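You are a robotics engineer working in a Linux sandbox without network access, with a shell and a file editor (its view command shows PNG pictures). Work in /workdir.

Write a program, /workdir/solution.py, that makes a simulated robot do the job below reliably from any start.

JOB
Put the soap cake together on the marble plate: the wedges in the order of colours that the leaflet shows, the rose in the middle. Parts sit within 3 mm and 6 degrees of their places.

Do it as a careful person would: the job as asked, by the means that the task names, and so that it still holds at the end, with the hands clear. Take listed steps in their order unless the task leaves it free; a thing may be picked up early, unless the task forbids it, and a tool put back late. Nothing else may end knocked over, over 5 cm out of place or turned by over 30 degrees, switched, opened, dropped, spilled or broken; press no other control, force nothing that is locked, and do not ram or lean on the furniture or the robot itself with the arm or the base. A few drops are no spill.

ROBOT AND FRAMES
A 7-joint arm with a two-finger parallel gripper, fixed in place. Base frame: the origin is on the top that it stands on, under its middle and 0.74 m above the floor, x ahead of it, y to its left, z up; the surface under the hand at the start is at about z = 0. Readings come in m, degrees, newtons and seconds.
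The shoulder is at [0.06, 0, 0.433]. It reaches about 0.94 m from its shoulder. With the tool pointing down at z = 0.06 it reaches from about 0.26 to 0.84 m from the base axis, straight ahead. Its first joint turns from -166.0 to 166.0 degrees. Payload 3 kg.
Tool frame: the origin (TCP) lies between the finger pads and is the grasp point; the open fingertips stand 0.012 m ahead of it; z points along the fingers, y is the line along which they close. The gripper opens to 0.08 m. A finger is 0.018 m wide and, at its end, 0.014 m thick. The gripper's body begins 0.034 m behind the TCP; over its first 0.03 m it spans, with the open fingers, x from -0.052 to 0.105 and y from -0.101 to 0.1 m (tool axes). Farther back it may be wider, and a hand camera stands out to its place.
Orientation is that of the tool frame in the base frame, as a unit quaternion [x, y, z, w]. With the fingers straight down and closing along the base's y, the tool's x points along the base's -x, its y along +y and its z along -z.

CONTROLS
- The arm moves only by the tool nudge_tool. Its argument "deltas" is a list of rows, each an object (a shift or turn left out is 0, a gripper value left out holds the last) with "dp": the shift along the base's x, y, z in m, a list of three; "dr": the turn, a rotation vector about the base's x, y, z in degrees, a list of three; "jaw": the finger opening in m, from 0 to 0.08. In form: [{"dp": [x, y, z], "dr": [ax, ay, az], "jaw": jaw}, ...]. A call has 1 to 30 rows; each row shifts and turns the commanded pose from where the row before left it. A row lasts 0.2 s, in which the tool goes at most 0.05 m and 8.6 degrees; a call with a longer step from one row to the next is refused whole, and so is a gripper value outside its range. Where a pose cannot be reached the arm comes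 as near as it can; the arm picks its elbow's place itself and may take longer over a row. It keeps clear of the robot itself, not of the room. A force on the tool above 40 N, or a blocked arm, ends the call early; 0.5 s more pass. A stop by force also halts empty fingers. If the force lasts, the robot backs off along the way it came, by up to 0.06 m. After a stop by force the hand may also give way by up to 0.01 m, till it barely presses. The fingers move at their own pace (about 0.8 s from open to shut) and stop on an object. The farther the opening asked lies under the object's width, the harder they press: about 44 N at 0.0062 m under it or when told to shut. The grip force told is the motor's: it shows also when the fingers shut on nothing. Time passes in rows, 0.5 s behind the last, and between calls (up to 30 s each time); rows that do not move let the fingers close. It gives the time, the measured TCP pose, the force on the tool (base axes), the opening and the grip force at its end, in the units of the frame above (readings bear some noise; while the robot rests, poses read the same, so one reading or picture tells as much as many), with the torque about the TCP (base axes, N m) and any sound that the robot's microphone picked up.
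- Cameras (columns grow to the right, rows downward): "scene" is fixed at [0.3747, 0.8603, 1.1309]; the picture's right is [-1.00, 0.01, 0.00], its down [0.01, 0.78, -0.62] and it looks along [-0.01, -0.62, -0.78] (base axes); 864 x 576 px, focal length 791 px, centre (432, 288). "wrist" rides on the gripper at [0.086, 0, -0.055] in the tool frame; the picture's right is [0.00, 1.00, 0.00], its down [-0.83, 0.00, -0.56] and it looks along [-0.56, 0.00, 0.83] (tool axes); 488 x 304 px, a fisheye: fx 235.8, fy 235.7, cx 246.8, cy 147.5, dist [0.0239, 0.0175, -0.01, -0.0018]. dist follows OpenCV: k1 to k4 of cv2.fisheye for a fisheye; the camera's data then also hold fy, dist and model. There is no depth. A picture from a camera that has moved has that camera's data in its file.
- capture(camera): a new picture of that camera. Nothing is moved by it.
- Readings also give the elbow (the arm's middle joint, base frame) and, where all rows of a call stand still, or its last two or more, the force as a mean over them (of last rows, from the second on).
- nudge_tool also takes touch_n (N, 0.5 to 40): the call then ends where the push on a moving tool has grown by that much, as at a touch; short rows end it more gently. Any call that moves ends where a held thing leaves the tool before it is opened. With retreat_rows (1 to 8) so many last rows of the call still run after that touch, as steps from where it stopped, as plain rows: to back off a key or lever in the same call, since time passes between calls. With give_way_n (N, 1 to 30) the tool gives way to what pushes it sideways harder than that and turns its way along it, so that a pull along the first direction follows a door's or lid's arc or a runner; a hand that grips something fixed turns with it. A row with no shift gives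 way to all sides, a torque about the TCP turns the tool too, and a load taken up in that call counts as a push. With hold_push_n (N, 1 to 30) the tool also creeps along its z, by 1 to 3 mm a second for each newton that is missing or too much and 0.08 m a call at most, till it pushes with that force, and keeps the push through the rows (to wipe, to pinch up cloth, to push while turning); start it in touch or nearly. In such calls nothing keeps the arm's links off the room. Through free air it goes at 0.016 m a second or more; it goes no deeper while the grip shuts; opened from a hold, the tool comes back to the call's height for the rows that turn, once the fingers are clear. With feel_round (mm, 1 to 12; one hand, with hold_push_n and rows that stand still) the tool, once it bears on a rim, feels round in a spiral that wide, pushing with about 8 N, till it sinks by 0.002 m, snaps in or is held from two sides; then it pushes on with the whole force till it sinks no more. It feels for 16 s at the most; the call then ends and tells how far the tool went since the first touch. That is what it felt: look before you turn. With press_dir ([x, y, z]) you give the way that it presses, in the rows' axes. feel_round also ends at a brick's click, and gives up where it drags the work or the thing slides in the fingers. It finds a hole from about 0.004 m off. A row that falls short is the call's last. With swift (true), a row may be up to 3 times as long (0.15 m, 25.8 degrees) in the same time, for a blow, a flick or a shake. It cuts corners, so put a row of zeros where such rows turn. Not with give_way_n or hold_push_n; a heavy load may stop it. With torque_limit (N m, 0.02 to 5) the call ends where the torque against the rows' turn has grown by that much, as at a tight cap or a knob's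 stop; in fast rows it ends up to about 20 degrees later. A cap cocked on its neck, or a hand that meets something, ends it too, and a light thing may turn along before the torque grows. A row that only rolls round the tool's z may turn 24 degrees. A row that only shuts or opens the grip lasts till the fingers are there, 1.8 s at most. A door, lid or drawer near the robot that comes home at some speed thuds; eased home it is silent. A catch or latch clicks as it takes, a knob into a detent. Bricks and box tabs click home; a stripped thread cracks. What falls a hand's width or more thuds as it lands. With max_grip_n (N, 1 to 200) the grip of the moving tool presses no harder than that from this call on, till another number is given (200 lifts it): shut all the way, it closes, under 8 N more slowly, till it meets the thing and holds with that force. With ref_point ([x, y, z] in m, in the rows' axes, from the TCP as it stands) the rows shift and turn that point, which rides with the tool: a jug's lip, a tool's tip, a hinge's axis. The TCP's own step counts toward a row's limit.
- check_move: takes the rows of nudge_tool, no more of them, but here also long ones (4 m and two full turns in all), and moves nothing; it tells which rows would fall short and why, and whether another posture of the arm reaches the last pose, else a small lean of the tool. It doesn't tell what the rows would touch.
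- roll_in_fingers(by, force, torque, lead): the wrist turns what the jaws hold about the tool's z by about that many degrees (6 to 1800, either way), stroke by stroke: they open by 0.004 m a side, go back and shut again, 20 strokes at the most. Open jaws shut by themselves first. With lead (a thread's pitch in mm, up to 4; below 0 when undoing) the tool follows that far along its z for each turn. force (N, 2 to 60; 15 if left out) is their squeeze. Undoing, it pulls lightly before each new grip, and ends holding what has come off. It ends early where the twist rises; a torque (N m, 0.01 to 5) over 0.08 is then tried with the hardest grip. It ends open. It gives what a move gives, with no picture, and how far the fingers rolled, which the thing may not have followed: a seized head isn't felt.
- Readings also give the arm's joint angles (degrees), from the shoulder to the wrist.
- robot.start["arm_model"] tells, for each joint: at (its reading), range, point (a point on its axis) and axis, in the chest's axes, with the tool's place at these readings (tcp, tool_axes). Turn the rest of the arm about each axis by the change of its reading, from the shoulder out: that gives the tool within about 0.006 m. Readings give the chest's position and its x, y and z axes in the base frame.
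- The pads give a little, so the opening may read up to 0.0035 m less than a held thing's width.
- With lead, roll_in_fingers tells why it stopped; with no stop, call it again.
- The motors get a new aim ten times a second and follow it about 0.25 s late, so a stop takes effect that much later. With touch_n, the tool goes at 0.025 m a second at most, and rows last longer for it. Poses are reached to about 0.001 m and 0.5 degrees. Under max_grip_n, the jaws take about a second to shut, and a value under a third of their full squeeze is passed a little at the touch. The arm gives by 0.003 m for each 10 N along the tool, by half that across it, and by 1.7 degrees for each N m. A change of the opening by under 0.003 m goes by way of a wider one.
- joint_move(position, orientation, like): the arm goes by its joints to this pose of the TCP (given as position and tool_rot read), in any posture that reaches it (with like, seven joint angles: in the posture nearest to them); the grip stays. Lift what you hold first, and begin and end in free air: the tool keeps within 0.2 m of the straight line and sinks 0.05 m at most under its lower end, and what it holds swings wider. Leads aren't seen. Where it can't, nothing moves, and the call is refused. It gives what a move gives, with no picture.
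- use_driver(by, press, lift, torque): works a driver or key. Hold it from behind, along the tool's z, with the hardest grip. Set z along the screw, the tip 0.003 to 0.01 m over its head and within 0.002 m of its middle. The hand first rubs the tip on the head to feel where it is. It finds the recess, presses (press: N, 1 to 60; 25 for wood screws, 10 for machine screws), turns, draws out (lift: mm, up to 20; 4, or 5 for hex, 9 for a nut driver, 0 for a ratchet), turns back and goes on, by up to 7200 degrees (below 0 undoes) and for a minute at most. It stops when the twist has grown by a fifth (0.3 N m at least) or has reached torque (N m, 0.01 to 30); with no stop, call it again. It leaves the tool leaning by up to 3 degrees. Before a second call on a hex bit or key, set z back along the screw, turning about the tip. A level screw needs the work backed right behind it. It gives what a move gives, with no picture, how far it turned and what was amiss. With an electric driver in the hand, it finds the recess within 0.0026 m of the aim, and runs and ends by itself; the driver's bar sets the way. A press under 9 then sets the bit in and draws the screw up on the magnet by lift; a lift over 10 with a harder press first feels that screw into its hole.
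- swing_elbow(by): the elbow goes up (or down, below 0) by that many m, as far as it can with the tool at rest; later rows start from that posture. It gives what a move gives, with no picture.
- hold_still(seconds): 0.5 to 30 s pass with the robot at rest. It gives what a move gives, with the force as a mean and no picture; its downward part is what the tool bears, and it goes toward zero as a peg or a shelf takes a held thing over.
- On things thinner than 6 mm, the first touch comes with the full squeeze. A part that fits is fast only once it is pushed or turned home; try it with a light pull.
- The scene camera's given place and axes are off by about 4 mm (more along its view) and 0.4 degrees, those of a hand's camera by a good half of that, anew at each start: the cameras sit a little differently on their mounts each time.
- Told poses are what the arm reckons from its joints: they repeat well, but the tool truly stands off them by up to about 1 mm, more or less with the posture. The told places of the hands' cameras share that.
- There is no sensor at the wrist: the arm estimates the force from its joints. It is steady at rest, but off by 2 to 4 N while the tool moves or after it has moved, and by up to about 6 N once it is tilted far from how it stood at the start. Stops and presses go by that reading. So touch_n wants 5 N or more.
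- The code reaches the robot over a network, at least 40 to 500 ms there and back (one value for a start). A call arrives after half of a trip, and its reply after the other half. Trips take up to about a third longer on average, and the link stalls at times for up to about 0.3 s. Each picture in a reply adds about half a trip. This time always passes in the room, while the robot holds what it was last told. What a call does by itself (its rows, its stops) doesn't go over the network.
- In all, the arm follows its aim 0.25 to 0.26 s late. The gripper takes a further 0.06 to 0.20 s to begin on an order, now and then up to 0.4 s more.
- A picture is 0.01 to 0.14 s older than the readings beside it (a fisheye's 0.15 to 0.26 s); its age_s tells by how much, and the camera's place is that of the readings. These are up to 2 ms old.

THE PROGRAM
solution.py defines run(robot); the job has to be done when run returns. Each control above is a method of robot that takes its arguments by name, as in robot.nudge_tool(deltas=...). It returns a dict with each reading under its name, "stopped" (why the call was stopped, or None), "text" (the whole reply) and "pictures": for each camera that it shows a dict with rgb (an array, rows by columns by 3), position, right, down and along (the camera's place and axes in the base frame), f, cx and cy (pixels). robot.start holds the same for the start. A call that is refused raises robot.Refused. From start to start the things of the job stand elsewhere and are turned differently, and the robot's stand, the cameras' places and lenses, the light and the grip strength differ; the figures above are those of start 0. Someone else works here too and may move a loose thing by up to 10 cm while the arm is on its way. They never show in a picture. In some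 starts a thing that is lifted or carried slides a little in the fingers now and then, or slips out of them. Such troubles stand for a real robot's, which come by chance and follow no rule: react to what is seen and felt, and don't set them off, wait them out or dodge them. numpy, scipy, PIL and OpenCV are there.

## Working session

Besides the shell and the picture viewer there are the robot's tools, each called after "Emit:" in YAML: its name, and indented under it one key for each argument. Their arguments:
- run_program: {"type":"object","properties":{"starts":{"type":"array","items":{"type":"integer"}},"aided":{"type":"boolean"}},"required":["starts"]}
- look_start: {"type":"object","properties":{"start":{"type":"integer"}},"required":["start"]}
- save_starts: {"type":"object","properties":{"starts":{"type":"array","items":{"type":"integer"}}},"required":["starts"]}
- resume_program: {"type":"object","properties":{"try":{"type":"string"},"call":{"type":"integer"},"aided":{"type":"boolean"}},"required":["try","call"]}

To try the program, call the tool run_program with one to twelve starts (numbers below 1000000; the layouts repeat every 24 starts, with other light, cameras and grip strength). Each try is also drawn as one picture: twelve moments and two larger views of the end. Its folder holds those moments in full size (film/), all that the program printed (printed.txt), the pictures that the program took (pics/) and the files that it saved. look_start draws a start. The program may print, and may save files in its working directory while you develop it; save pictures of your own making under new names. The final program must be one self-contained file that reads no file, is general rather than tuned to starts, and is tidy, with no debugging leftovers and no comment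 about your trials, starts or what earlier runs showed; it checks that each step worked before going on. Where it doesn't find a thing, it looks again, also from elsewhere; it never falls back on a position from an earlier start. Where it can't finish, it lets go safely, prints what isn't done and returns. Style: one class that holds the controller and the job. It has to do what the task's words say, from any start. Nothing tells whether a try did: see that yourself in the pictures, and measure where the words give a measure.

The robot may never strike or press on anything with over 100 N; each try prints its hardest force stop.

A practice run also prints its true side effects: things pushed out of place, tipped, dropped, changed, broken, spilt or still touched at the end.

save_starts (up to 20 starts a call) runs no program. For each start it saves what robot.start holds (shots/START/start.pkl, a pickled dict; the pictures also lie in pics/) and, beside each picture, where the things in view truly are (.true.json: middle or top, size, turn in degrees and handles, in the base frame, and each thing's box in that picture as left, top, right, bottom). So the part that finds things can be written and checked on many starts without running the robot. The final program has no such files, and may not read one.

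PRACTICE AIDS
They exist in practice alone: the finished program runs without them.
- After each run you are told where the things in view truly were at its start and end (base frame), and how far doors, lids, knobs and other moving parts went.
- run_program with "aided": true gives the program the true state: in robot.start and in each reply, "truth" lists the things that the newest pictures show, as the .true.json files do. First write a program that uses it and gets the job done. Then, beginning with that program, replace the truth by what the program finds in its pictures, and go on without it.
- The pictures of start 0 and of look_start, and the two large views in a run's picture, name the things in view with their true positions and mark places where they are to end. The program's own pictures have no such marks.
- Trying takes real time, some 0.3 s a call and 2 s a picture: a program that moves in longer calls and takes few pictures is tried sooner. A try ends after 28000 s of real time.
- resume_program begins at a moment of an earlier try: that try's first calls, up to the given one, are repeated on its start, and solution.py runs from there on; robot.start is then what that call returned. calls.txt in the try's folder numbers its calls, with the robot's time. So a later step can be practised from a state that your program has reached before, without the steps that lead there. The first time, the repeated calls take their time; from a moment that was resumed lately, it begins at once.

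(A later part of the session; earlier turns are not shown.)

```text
2 leaf q0.79 [2. 4.] 0 back 0.19 end -0.03 eliueliu iuel 0.97 0.87 | 98 76 90 35(pink 110deg) 52(pink 120deg) 68 86 41(purple 121deg) 25(purple -136deg) 89 92 89 59(yellow -116deg) 71 64 50(black -11deg) 0.4 1.5
3 leaf q0.84 [-3.  4.] -0 back 0.23 end 0.28 eliueliu iuel 0.74 0.74 | 100 78 90 93 44(pink 169deg) 93 89 93 49(purple 161deg) 48 92 92 53(yellow -26deg) 62(yellow -140deg) 81 71 31(black -146deg) 34(black -36deg) 0.5 1.5
4 leaf q0.71 [-4. -3.] 0 back 0.19 end 0.28 None iuel 0.00 0.70 | 99 78 92 88 54(pink -10deg) 46(pink 15deg) 89 94 52 48(purple 79deg) 91 93 73(yellow -122deg) 40(yellow -11deg) 63 77 34(black 156deg) 31(black 109deg) 0.5 1.6
5 leaf q0.69 [15. -6.] 0 back 0.19 end 0.11 eliueliu iuel 0.98 0.67 | 89 78 92 93 [F pink 0.43] 43 90 89 [F purple 0.47] 51(purple -140deg) 91 94 [F yellow 0.38] 67(yellow -134deg) 74 77 0.4 1.6
6 leaf q0.68 [0. 0.] -0 back 0.22 end 0.30 eliueliu iuel 0.90 0.77 | 84 67 85 78 40(pink 65deg) 32(pink -77deg) 94 89 48(purple -13deg) [F purple 0.45] 86 76 38 79 80 34(black -75deg) [F black 0.45] 0.4 1.5
7 leaf q0.10 [-39. 200.] 17 back 0.08 end 0.08 None None 0.54 0.00 | MISS-plate 80 MISS-pink 90 39(purple -98deg) 40(purple 76deg) 24(purple -168deg) MISS-yellow 76 34(black 66deg) 0.3 1.2
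8 leaf q0.85 [-3.  4.] -0 back 0.19 end 0.27 eliueliu iuel 0.55 0.65 | 100 79 86 93 87 53 92 89 57(purple -22deg) 37(purple -119deg) 94 95 56(yellow -41deg) 47(yellow 142deg) 78 77 37(black -57deg) 0.4 1.7
9 leaf q0.74 [ 9. -7.] -1 back 0.24 end 0.14 eliueliu iuel 0.92 0.71 | 84 [F rose 0.80] [F rose 0.73] MISS-rose 89 [F pink 0.94] 43(pink -155deg) 36(pink 22deg) 93 90 43(purple 75deg) 40(purple 60deg) 94 88 90 44(yellow 36deg) 80 81 37(black 52deg) 0.4 1.7
10 leaf q0.77 [-9.  1.] 1 back 0.23 end 0.31 eliueliu iuel 0.72 0.81 | 98 75 90 92 52(pink 20deg) 51 83 83 34(purple -10deg) 72(purple -132deg) 94 93 48(yellow -178deg) [F yellow 0.47] 79 69 0.4 1.7
11 leaf q0.76 [-0.  4.] 1 back 0.19 end 0.26 eliueliu iuel 0.92 0.80 | 100 77 90 93 [F pink 0.43] 60(pink -133deg) 92 60(purple -110deg) 50(purple -113deg) 21(purple 115deg) 95 92 92 63 77 73 41 30(black 25deg) 0.4 1.5
24 leaf q0.72 [ 9. -4.] -0 back 0.26 end 0.45 eliueliu None 0.84 0.00 | 100 75 91 89 91 61(pink 14deg) 90 94 94 61(purple -134deg) 94 92 57(yellow -22deg) 71(yellow -108deg) 75 64 29(black 129deg) 36(black -104deg) 0.5 1.7
25 leaf q0.75 [-3. -3.] 0 back 0.22 end 0.19 eliueliu None 0.97 0.00 | 100 79 91 91 70(pink 134deg) 67(pink 126deg) 88 93 45 71(purple 130deg) 90 91 71(yellow -102deg) 69 85 50(black 11deg) 44 0.5 1.5
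26 leaf q0.21 [-105.   -4.] -1 back 0.17 end 0.17 None None 0.09 0.02 | 84 81 57 92 91 48(pink 116deg) 48(pink -59deg) 89 [F purple 0.41] 39(purple -67deg) 37 95 93 [F yellow 0.38] 50(yellow -42deg) 73 42(black -49deg) 0.3 1.5
27 leaf q0.85 [-4.  4.] 0 back 0.24 end 0.29 eliueliu iuel 0.70 0.68 | 100 77 57 91 87 52(pink 70deg) 87 92 89 66(purple -125deg) 43 92 93 50(yellow -179deg) 61(yellow 140deg) 79 81 35(black -179deg) 33(black -85deg) 0.4 1.6
28 leaf q0.41 [-5. -1.] 1 back 0.21 end -0.13 None None 0.00 0.16 | 99 74 89 74(pink -121deg) 36(pink 102deg) 87 82 82 39(purple -110deg) 93 86 53(yellow 69deg) 92 71 66 40(black 38deg) 33(black 79deg) 0.3 1.5
29 leaf q0.68 [-6.  1.] -0 back 0.20 end 0.13 eliueliu iuel 1.00 0.88 | 99 75 91 89 44(pink 147deg) 39(pink -48deg) 88 84 43(purple -39deg) 42(purple 159deg) 91 92 49(yellow -166deg) 45(yellow 111deg) 68 64 [F black 0.38] 0.4 1.6
30 leaf q0.69 [ 5. -3.] 1 back 0.21 end 0.27 eliueliu iuel 0.81 0.46 | 98 76 93 93 39(pink -81deg) 48(pink 102deg) 90 88 53(purple -125deg) 44 95 92 41(yellow -94deg) 69(yellow -134deg) 77 81 43(black -82deg) 38(black 91deg) 0.4 1.5
31 leaf q0.74 [-3.  0.] 0 back 0.19 end -0.11 eliueliu None 1.00 0.08 | 99 79 86 83 84 28(pink 76deg) 92 81 73(purple -117deg) 37(purple 19deg) 88 90 51(yellow 151deg) 56 68 69 42(black -144deg) 0.4 1.5
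32 leaf q0.47 [-5.  6.] -1 back 0.20 end 0.29 eliueliu iuel 0.49 0.53 | 100 74 51 74 72 33(pink 147deg) 43(pink 136deg) 92 89 60(purple 13deg) 40(purple -100deg) 94 91 54(yellow -34deg) 46(yellow -91deg) 81 [F black 0.47] 72 40(black -53deg) 0.4 1.6
33 leaf q0.61 [4. 2.] -1 back 0.20 end 0.11 eliueliu None 0.99 0.00 | 98 80 50 91 95 45(pink -153deg) 52 92 91 42(purple 52deg) 33(purple 108deg) 96 93 50(yellow 34deg) 77 82 85 37 41(black 68deg) 0.4 1.6
34 leaf q0.76 [0. 0.] 0 back 0.24 end 0.32 eliueliu iuel 0.99 0.88 | 96 81 62 91 94 78(pink -129deg) 40(pink -178deg) 87 88 88 29 94 92 41(yellow -61deg) 43(yellow 79deg) 82 80 [F black 0.39] 0.4 1.8
35 leaf q0.70 [-1.  5.] 1 back 0.20 end 0.29 eliueliu iuel 0.97 0.88 | 100 81 80 93 85 46(pink 60deg) 73(pink -122deg) 91 93 37(purple 163deg) 49(purple 69deg) 95 92 95 92 76 71 29(black 124deg) 42(black 82deg) 0.4 1.6
48 leaf q0.67 [4. 1.] 1 back 0.25 end 0.43 eliueliu iuel 0.82 0.81 | 94 75 95 88 57(pink 19deg) 44(pink -176deg) 93 93 [F purple 0.42] 55(purple 22deg) 94 80 41 69 68 29 33(black -55deg) 0.4 1.6
49 leaf q0.73 [7. 1.] -0 back 0.22 end 0.17 eliueliu iuel 0.97 0.77 | 100 78 77 89 91 37 70(pink 130deg) 93 95 60(purple -74deg) 43(purple -99deg) 89 91 50(yellow -60deg) 57(yellow 13deg) 69 74 33(black 13deg) 0.4 1.5
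50 leaf q0.75 [-5. -6.] 0 back 0.19 end 0.18 eliueliu iuel 0.99 0.88 | 98 78 91 89 42 49(pink -58deg) 93 85 48(purple -170deg) 53(purple 12deg) 93 93 93 50 68 64 [F black 0.39] 0.4 1.5
51 leaf q0.84 [ 4. -1.] 0 back 0.24 end 0.27 eliueliu iuel 0.90 0.81 | 99 74 90 91 89 77 84 88 84 57 91 94 69(yellow -135deg) 49(yellow -72deg) 82 69 38(black 19deg) 0.5 1.5
52 leaf q0.82 [-6. 13.] 0 back 0.20 end 0.24 eliueliu iuel 0.78 0.76 | 84 79 41 76 93 76 58(pink -139deg) 87 91 [F purple 0.36] 40 95 92 [F yellow 0.41] 76 79 41(black 12deg) 0.4 1.7
53 leaf q0.67 [14. -4.] 0 back 0.20 end 0.14 eliueliu iuel 1.00 0.71 | 92 76 93 92 36 47(pink 128deg) 92 90 43(purple -37deg) 46(purple -144deg) 92 93 44 60(yellow 141deg) 74 73 37(black -72deg) 0.4 1.6
54 leaf q0.67 [-10.  -3.] 0 back 0.20 end 0.26 eliueliu None 1.00 0.00 | 75 77 94 93 [F pink 0.38] 45(pink -96deg) 88 81 40 45(purple -102deg) 94 94 60 55(yellow -108deg) 75 78 [F black 0.45] 36(black 103deg) 0.4 1.7
55 leaf q0.78 [12.  4.] 0 back 0.20 end 0.16 eliueliu None 0.92 0.00 | 99 79 94 95 61(pink -122deg) 44(pink 55deg) 92 93 [F purple 0.45] 47(purple 74deg) 92 95 53(yellow 66deg) 79 80 0.4 1.6
56 leaf q0.84 [-2. 13.] 0 back 0.18 end 0.23 eliueliu iuel 0.82 0.71 | 69 77 81 85 48(pink -25deg) [F pink 0.38] 91 84 [F purple 0.54] 39(purple 32deg) 94 90 [F yellow 0.46] 44(yellow -105deg) [F black 0.67] [F black 0.50] 68 MISS-black 0.4 1.5
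57 leaf q0.70 [  1. -12.] -0 back 0.19 end 0.12 eliueliu None 0.98 0.00 | 99 81 77 89 94 45(pink -155deg) 47(pink -16deg) 93 88 33(purple 85deg) 38(purple -115deg) 95 93 43(yellow 22deg) 93 77 78 32 0.4 1.7
58 leaf q0.74 [  9. -10.] 0 back 0.23 end 0.26 eliueliu iuel 0.99 0.87 | 76 80 55 88 91 [F pink 0.55] 63(pink 10deg) 83 91 84 94 91 [F yellow 0.43] 54(yellow -25deg) 74 79 0.4 1.5
59 leaf q0.74 [0. 8.] 0 back 0.21 end 0.27 eliueliu iuel 0.86 0.77 | 99 77 90 93 47(pink -79deg) 48(pink -173deg) 91 94 45(purple 63deg) 91 96 78 58 73 74 46 53(black -134deg) 0.4 1.5
72 leaf q0.42 [-1. -1.] -0 back 0.25 end 0.10 None None 0.00 0.00 | 100 76 95 93 95 49(pink -66deg) 95 43(purple -125deg) 34(purple 35deg) 95 94 47(yellow -26deg) 35 73 35(black 135deg) 14(black -16deg) 15(black -87deg) 0.3 1.6
73 leaf q0.74 [2. 6.] 0 back 0.20 end 0.18 eliueliu iuel 0.97 0.87 | 100 79 89 90 67(pink 130deg) 31(pink 15deg) 91 94 52(purple 37deg) 51(purple -116deg) 90 90 90 54(yellow 112deg) 68 74 35 0.4 1.5
74 leaf q0.67 [5. 0.] -0 back 0.19 end 0.16 eliueliu iuel 0.98 0.82 | 100 78 61 92 86 53(pink 114deg) 33(pink -134deg) 80 87 33(purple 178deg) 94 93 [F yellow 0.39] 43(yellow 84deg) 76 71 [F black 0.37] 0.4 1.6
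75 leaf q0.82 [4. 2.] -0 back 0.23 end 0.27 eliueliu iuel 0.85 0.66 | 100 78 88 83 45(pink 64deg) 79(pink -118deg) 91 87 40(purple -124deg) 49(purple 61deg) 92 90 57(yellow -86deg) 62(yellow -140deg) 73 79 73 30(black -135deg) 0.5 1.5
76 leaf q0.79 [2. 0.] 0 back 0.20 end 0.29 eliueliu iuel 0.91 0.74 | 100 80 86 92 36(pink 11deg) [F pink 0.57] 92 82 46(purple -110deg) 52(purple 67deg) 93 95 41(yellow 57deg) 79(yellow -125deg) 78 78 29(black -30deg) 27(black 35deg) 0.4 1.5
77 leaf q0.72 [4. 1.] -0 back 0.20 end 0.15 eliueliu None 1.00 0.00 | 96 73 64 94 92 46(pink 82deg) [F pink 0.44] 93 90 55(purple 56deg) 40(purple 54deg) 93 94 92 33(yellow -46deg) 74 [F black 0.42] [F black 0.47] [F black 0.40] MISS-black 0.4 1.7
78 leaf q0.72 [4. 1.] 0 back 0.20 end 0.28 eliueliu iuel 0.94 0.75 | 99 75 92 94 63(pink -98deg) 55(pink 119deg) 92 83 51(purple -17deg) 52 95 94 48 80 75 41(black -74deg) 41(black -113deg) 0.4 1.5
79 leaf q0.64 [1. 3.] -2 back 0.20 end 0.03 eliueliu iuel 0.94 0.53 | 96 81 59 89 87 41(pink 104deg) 72(pink -123deg) 95 89 51(purple -54deg) 42(purple -87deg) 90 90 63(yellow 149deg) 45 81 79 35(black -114deg) 81 0.3 1.5
80 leaf q0.83 [-0. 16.] -0 back 0.20 end 0.26 eliueliu iuel 0.94 0.77 | 99 78 94 85(pink -118deg) 92 53(pink -15deg) 91 89 [F purple 0.41] 45(purple 65deg) 95 51(yellow -162deg) [F yellow 0.37] 67 82 79 [F black 0.41] 0.4 1.6
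81 leaf q0.72 [ 10. -13.] -0 back 0.18 end 0.09 eliueliu None 0.96 0.00 | 97 81 81 92 91 [F pink 0.42] 46(pink -13deg) 91 86 47(purple -45deg) 46(purple -121deg) 95 92 [F yellow 0.44] 51(yellow -24deg) 79 84 [F black 0.36] 0.4 1.6
82 leaf q0.74 [ 3. -2.] 0 back 0.23 end 0.30 eliueliu iuel 0.98 0.85 | 96 74 93 95 53(pink -120deg) 39(pink 10deg) 91 51(purple -135deg) 34(purple 163deg) 32 95 94 44(yellow 176deg) 52(yellow -126deg) 80 79 26(black -66deg) 30(black 26deg) 0.4 1.9
83 leaf q0.71 [-4.  7.] 1 back 0.20 end 0.28 eliueliu iuel 0.82 0.80 | 99 78 92 92 54(pink 173deg) 56(pink -122deg) 89 91 50(purple 71deg) 40(purple -123deg) 91 73 90 72 74 45(black 21deg) 35(black 32deg) 0.5 1.8
```

```bash
cd /workdir; ls; ls src runs; wc -l src/*; cat src/a_head.py
```

```text
data.py
explib.py
g1.py
g2.py
kin0.py
m10.npy
mont.py
off1.py
pics
runs
shots
solution.py
src
start0
t1.py
t2.py
t3.py
t4.py
t5.py
t6.py
v
vis0.py
runs:
002_start1
003_start10
004_start10
005_start0

src:
a_head.py
b_class.py
c_kin.py
d_see.py
  322 src/a_head.py
   31 src/b_class.py
   26 src/c_kin.py
  246 src/d_see.py
  625 total
"""Puts the soap cake together on the marble plate, as the leaflet shows it.

Things are found by fitting their shapes to the pictures: roughly in the scene camera, finely in
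the wrist camera. Poses are 4 x 4 matrices in the base frame; lengths are in m, angles in degrees.
"""
import itertools
from types import SimpleNamespace as Record

import cv2
import numpy as np
from scipy.spatial.transform import Rotation

COLOURS = ("pink", "purple", "yellow", "black")

# Each tint is a stretch in the plane of log(red / green) and log(blue / green), with grey at 0.
TINTS = {
    "table": ((-0.17, -0.17), (-0.32, -0.32)),
    "grey": ((-0.01, 0.03), (0.06, -0.14)),
    "pink": ((0.23, 0.02), (0.58, 0.06)),
    "purple": ((0.09, 0.20), (0.28, 0.62)),
    "yellow": ((0.08, -0.46), (0.30, -1.60)),
    "rose": ((0.85, 0.10), (2.00, 0.40)),
}
TABLE_TINT = -0.21

# The parts. A wedge's x axis points from its narrow face to its round one.
WEDGE_OUTLINE = np.array([(-0.024, 0.009), (-0.024, -0.009)]
                         + [(0.024 - 0.0051 * t * t, 0.027 * t) for t in np.linspace(-1, 1, 10)])
WEDGE_TOP = 0.044
PLATE_FLOOR = 0.016
RIB_TOP = 0.024
POCKET_RADIUS = 0.052

# The leaflet, and places on it as (right of its middle, up from its lower edge).
LEAFLET_SIZE = (0.42, 0.30)
LEAFLET_LEAN = 30.0
LEAFLET_DEPTH = 0.20
PLAN_VIEW = (0.1505, 0.0625)
FINISHED_VIEW = (0.05, 0.075)
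STEP_ICONS = ((-0.016, 0.255), (0.085, 0.255), (0.187, 0.256), (-0.116, 0.124))

# The robot's own body. Boxes are (x, y, z) ranges: the hand's in the tool frame.
HAND_BOXES = (
    ((-0.022, 0.022), (-0.102, 0.102), (-0.060, -0.034)),
    ((-0.032, 0.032), (-0.104, 0.104), (-0.125, -0.060)),
    ((-0.052, -0.020), (-0.020, 0.020), (-0.080, -0.034)),
    ((0.068, 0.105), (-0.018, 0.018), (-0.080, -0.034)),
    ((0.020, 0.070), (-0.008, 0.008), (-0.105, -0.058)),
)
MOUNT_BOX = ((-0.20, 0.15), (-0.135, 0.21), (0.07, 0.10))
COLUMNS = ((0.06, 0.0, 0.075, 0.10, 0.36), (0.0, 0.0, 0.09, 0.0, 0.17), (-0.15, 0.165, 0.04, 0.10, 1.0))

# How far a fit may move a thing: standard deviations of its shift (m) and its turn (rad).
RESTING = (0.02, 0.02, 0.0004, 0.002, 0.002, 0.3)
ROUND = (0.02, 0.02, 0.0006, 0.002, 0.002, 1e-6)
LOOSE = (0.005, 0.005, 0.005, 0.1, 0.1, 0.1)


class Trouble(Exception):
    """A step did not work; the job looks again and goes on from what it then finds."""


def pose(position=(0, 0, 0), turn=(0, 0, 0)):
    """Poses from positions and rotation vectors."""
    position, turn = np.broadcast_arrays(np.asarray(position, float), np.asarray(turn, float))
    result = np.zeros(position.shape[:-1] + (4, 4))
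    matrices = Rotation.from_rotvec(np.radians(turn).reshape(-1, 3)).as_matrix()
    result[..., :3, :3] = matrices.reshape(position.shape + (3,))
    result[..., :3, 3] = position
    result[..., 3, 3] = 1
    return result


def standing(x, y, yaw, z=0.0):
    """Upright poses."""
    x, y, yaw, z = np.broadcast_arrays(x, y, yaw, z)
    return pose(np.stack([x, y, z], -1), np.multiply.outer(yaw, (0, 0, 1)))


def grid(*axes):
    """All combinations of the axes' values, as one flat array for each axis."""
    return [values.ravel() for values in np.meshgrid(*axes, indexing="ij")]


def carried(poses, points):
    """Points given in the frames of the poses, in the base frame."""
    return points @ np.swapaxes(poses[..., :3, :3], -1, -2) + poses[..., None, :3, 3]


def unit(vectors):
    return vectors / (np.linalg.norm(vectors, axis=-1, keepdims=True) + 1e-12)


def turn_between(start, end):
    """The rotation vector, about the base's axes, that takes one pose's axes to another's."""
    turn = end[..., :3, :3] @ np.swapaxes(start[..., :3, :3], -1, -2)
    return Rotation.from_matrix(turn).as_rotvec(degrees=True)


def distance(first, second):
    return np.linalg.norm(first[..., :3, 3] - second[..., :3, 3], axis=-1)


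def tilt(poses):
    return np.degrees(np.arccos(np.clip(poses[..., 2, 2], -1, 1)))


def heading(poses):
    return np.degrees(np.arctan2(poses[..., 1, 0], poses[..., 0, 0]))


def circle(radius, count, centre=(0, 0)):
    angles = np.arange(count) * 2 * np.pi / count
    return radius * np.stack([np.cos(angles), np.sin(angles)], 1) + centre


def at_height(outline, z):
    return np.column_stack([outline, np.full(len(outline), z)])


def spread(length, step):
    """Evenly spread shares of a length, about a step apart."""
    count = max(1, round(length / step))
    return (np.arange(count) + 0.5) / count


def box_points(box, step):
    """Points on the faces of a box."""
    axes = [np.linspace(low, high, int(np.ceil((high - low) / step)) + 1) for low, high in box]
    points = np.stack(grid(*axes), 1)
    return points[np.isclose(points[:, :, None], np.array(box)).any((1, 2))]


def finger_boxes(gap):
    side = gap / 2
    boxes = [((-0.010, 0.010), (side, side + 0.015), (-0.011, 0.012)),
             ((-0.011, 0.011), (side + 0.002, side + 0.028), (-0.036, -0.011))]
    return boxes + [(x, (-y[1], -y[0]), z) for x, y, z in boxes]


def solid(rings, paints, step, creases=()):
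    """Samples of the faces and edges of a convex solid that is stacked from outlines.

    rings are (outline, height) from the bottom up; paints name the bands between them and the top.
    An edge sample has the normals of its two faces; creases lists the rings that show as lines
    even where they are no part of the silhouette.
    """
    rings = [at_height(outline, z) for outline, z in rings]
    ahead = [np.roll(ring, -1, 0) - ring for ring in rings]
    up = np.tile((0.0, 0.0, 1.0), (len(rings[0]), 1))
    normals = [-up] + [unit(np.cross(a + b, high - low))
                       for low, high, a, b in zip(rings, rings[1:], ahead, ahead[1:])] + [up]
    faces, edges = [], []
    for level, ring in enumerate(rings):
        for i, (corner, side) in enumerate(zip(ring, ahead[level])):
            length = np.linalg.norm(side)
            below, above = normals[level][i], normals[level + 1][i]
            edges += [(corner + t * side, unit(side), below, above, level in creases)
                      for t in spread(length, step / 2)]
            if level + 1 < len(rings):
                rise = rings[level + 1][i] - corner
                height = np.linalg.norm(rise)
                edges += [(corner + t * rise, unit(rise), normals[level + 1][i - 1], above, False)
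                          for t in spread(height, step / 2)]
                cells = list(itertools.product(spread(length, step), spread(height, step)))
                faces += [(corner + s * side + t * rise, above * length * height / len(cells), paints[level])
                          for s, t in cells]
    for ring, normal in ((rings[0], -up[0]), (rings[-1], up[0])):
        outline = ring[:, :2].astype(np.float32)
        axes = [low + spread(high - low, step) * (high - low) for low, high in zip(outline.min(0), outline.max(0))]
        inside = [p for p in zip(*grid(*axes)) if cv2.pointPolygonTest(outline, p, False) > 0]
        faces += [((*p, ring[0, 2]), normal * cv2.contourArea(outline) / len(inside), paints[-1]) for p in inside]
    return Record(corners=np.vstack(rings), faces=faces, edges=edges)


def shape(body, crown, radius, rests=((0, 0, -1),)):
    """A thing's shape: the body gives the edges to fit; rests are the ways down when it lies still."""
    solids = [body] + crown
    corners = np.vstack([s.corners for s in solids])
    points, areas, paints = (np.array(column) for column in zip(*sum((s.faces for s in solids), [])))
    edges = [np.array(column) for column in zip(*body.edges)]
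    middle = np.array([0, 0, corners[:, 2].max() * 0.4])
    lying = []
    for down in unit(np.array(rests, float)):
        turn = Rotation.align_vectors([(0, 0, -1)], [down])[0]
        x, y, _ = turn.apply(middle)
        lying.append(pose((-x, -y, (corners @ down).max()), turn.as_rotvec(degrees=True)))
    cloud = np.vstack([corners, edges[0], points])
    cloud = cloud[np.unique(np.round(cloud / 0.006), axis=0, return_index=True)[1]]
    return Record(solids=solids, corners=corners, points=points, areas=areas, paints=paints, edges=edges,
                  middle=middle, radius=radius, rests=np.array(lying), cloud=cloud)


def wedge_shape():
    body = solid([(WEDGE_OUTLINE, z) for z in (0, 0.015, 0.0217, WEDGE_TOP)],
                 ("body", "cream", "body", "body"), 0.005, creases=(1, 2, 3))
    dollop = solid([(circle(r, 8, (0.0078, 0)), z) for r, z in ((0.0105, WEDGE_TOP), (0.009, 0.049), (0.002, 0.058))],
                   ("cream",) * 3, 0.005)
    return shape(body, [dollop], 0.027, rests=((0, 0, -1), (-0.387, 0.922, 0), (-0.387, -0.922, 0), (1, 0, 0),
                                               (-1, 0, 0), (-0.45, 0, 0.9)))


def rose_shape():
    body = solid([(circle(r, 36), z) for r, z in ((0.025, 0.008), (0.026, 0.010), (0.026, 0.044), (0.0245, 0.0465))],
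                 ("cream",) * 4, 0.006)
    bloom = solid([(circle(r, 12), z) for r, z in ((0.017, 0.0465), (0.0205, 0.058), (0.0205, 0.069))],
                  ("body",) * 3, 0.005)
    peg = solid([(circle(0.013, 8), z) for z in (0, 0.008)], ("cream",) * 2, 0.02)
    peg.faces = []
    return shape(body, [bloom, peg], 0.026, rests=((0, 0, -1), (1, 0, 0), (0, 0, 1)))


def plate_shape():
    body = solid([(circle(0.0957, 96), z) for z in (0, 0.0154)], ("marble",) * 2, 0.012)
    ribs = solid([(circle(0.083, 48), z) for z in (PLATE_FLOOR, RIB_TOP)], ("marble",) * 2, 0.02)
    ribs.faces = []
    return shape(body, [ribs], 0.096)


def on_leaflet(spots):
    """Places on the leaflet's face in its frame, whose origin is the middle of its lower edge."""
    across, up = np.moveaxis(np.asarray(spots, float), -1, 0)
    lean = np.radians(LEAFLET_LEAN)
    return np.stack([across, up * np.sin(lean), up * np.cos(lean)], -1)


def leaflet_shape():
    width, height = LEAFLET_SIZE
    corners = on_leaflet([(-width / 2, 0), (width / 2, 0), (width / 2, height), (-width / 2, height)])
    normal = unit(np.cross(corners[1] - corners[0], corners[2] - corners[1]))
    edges = [(a + t * (b - a), unit(b - a), normal, -normal, False)
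             for a, b in zip(corners, np.roll(corners, -1, 0)) for t in spread(np.linalg.norm(b - a), 0.01)]
    face = on_leaflet(np.stack(grid(np.linspace(-width / 2, width / 2, 29), np.linspace(0, height, 21)), 1))
    rim = face[np.abs(face[:, 0]) > width / 2 - 0.001]
    stand = [rim + t * (rim * (1, 0, 0) + (0, LEAFLET_DEPTH, 0) - rim) for t in (0.25, 0.5, 0.75, 1)]
    tiles = [Record(corners=on_leaflet(np.stack(grid((u, u + width / 6), (v, v + height / 3)), 1)))
             for u, v in zip(*grid(np.arange(-3, 3) * width / 6, np.arange(3) * height / 3))]
    return Record(solids=tiles, edges=[np.array(column) for column in zip(*edges)], cloud=np.vstack([face] + stand))


def tint_maps(rgb, balance):
    """For each tint, how likely each pixel is to have it; balance is the table's colour."""
    image = np.log(cv2.GaussianBlur(rgb, (0, 0), 0.7) + 6) - np.log(balance + 6)
    u, v = (image[..., channel] - image[..., 1] + TABLE_TINT for channel in (0, 2))
    misses = []
    for (u0, v0), (u1, v1) in TINTS.values():
        du, dv = u1 - u0, v1 - v0
        share = np.clip(((u - u0) * du + (v - v0) * dv) / (du * du + dv * dv), 0, 1)
        misses.append(np.hypot(u - u0 - share * du, v - v0 - share * dv))
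    odds = np.exp((np.min(misses, 0) - misses) / 0.025)
    maps = dict(zip(TINTS, (odds / odds.sum(0)).astype(np.float32)))
    small = cv2.resize(np.dstack([maps["table"] * image[..., 1], maps["table"]]).astype(np.float32), None,
                       fx=0.125, fy=0.125, interpolation=cv2.INTER_AREA)
    light = cv2.resize(cv2.GaussianBlur(small, (0, 0), 4), u.shape[::-1])
    bright = np.clip((image[..., 1] - light[..., 0] / (light[..., 1] + 0.02) + 0.25) / 0.4, 0, 1).astype(np.float32)
    maps.update(black=maps["grey"] * (1 - bright), white=maps["grey"] * bright, plate=1 - maps["table"])
    return maps


def camera_pose(view):
    return view.told @ view.mount.pose


def project(view, points):
    """Pixels of points."""
    camera = camera_pose(view)
    x, y, z = np.moveaxis((points - camera[:3, 3]) @ camera[:3, :3], -1, 0)
    if view.distortion is None:
        scale = 1 / np.maximum(z, 0.02)
    else:
        off_axis = np.hypot(x, y) + 1e-9
        angle = np.minimum(np.arctan2(off_axis, z), 1.5)
        scale = angle * np.polyval([*view.distortion[::-1], 1], angle * angle) / off_axis
    return np.stack([x * scale, y * scale], -1) * view.focal + view.centre


def look_up(image, pixels):
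    """An image's values at the nearest pixels; 0 outside it."""
    column, row = np.moveaxis(np.rint(pixels).astype(int), -1, 0)
    height, width = image.shape
    inside = (column >= 0) & (column < width) & (row >= 0) & (row < height)
    return image[np.clip(row, 0, height - 1), np.clip(column, 0, width - 1)] * inside


def blend(image, pixels):
    """An image's values between its pixels, for a two-dimensional array of them."""
    return cv2.remap(image, pixels.astype(np.float32), None, cv2.INTER_LINEAR, borderMode=cv2.BORDER_REPLICATE)


def in_sight(view, depths, points):
    """Which points lie in the picture and in front of what the depth map holds."""
    away = np.linalg.norm(points - camera_pose(view)[:3, 3], axis=-1)
    return look_up(depths, project(view, points)) > away


def cover(view, depths, pieces):
    """Draws convex pieces, each given by its corners, into a depth map at their nearest depth."""
    eye = camera_pose(view)[:3, 3]
    layer = np.full_like(depths, 9.0)
    ranked = [(np.linalg.norm(corners - eye, axis=1).min(), corners) for corners in pieces]
    for depth, corners in sorted(ranked, key=lambda entry: -entry[0]):
        pixels = project(view, corners)
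        if (np.abs(pixels - view.centre) < view.centre + 30).all(1).any():
            hull = cv2.convexHull(np.rint(pixels).astype(np.int32))
            cv2.fillConvexPoly(layer, hull, float(depth))
            cv2.polylines(layer, [hull], True, float(depth), 3)
    return np.minimum(depths, layer)


def edge_offsets(image, pixels, normals, reach):
    """How far along each normal the nearest strong edge lies, in pixels, and how strong it is."""
    steps = np.arange(-reach - 1.5, reach + 1.6, 0.5)
    lines = pixels[:, None] + steps[:, None] * normals[:, None]
    profiles = sum(blend(image, lines + side * normals[:, None, ::-1] * (1, -1)) for side in (-1, 0, 1)) / 3
    slopes = np.linalg.norm(profiles[:, 2:] - profiles[:, :-2], axis=-1)
    steps = steps[1:-1]
    peaks = np.zeros_like(slopes)
    peaks[:, 1:-1] = slopes[:, 1:-1] * (slopes[:, 1:-1] >= np.maximum(slopes[:, 2:], slopes[:, :-2]))
    best = np.argmax(peaks * np.exp(-(steps / reach) ** 2), 1)
    strength = peaks[np.arange(len(best)), best]
    weights = np.maximum(slopes - 0.6 * strength[:, None], 0) * (np.abs(steps - steps[best, None]) < 1.6)
    return (weights * steps).sum(1) / (weights.sum(1) + 1e-9), strength
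```

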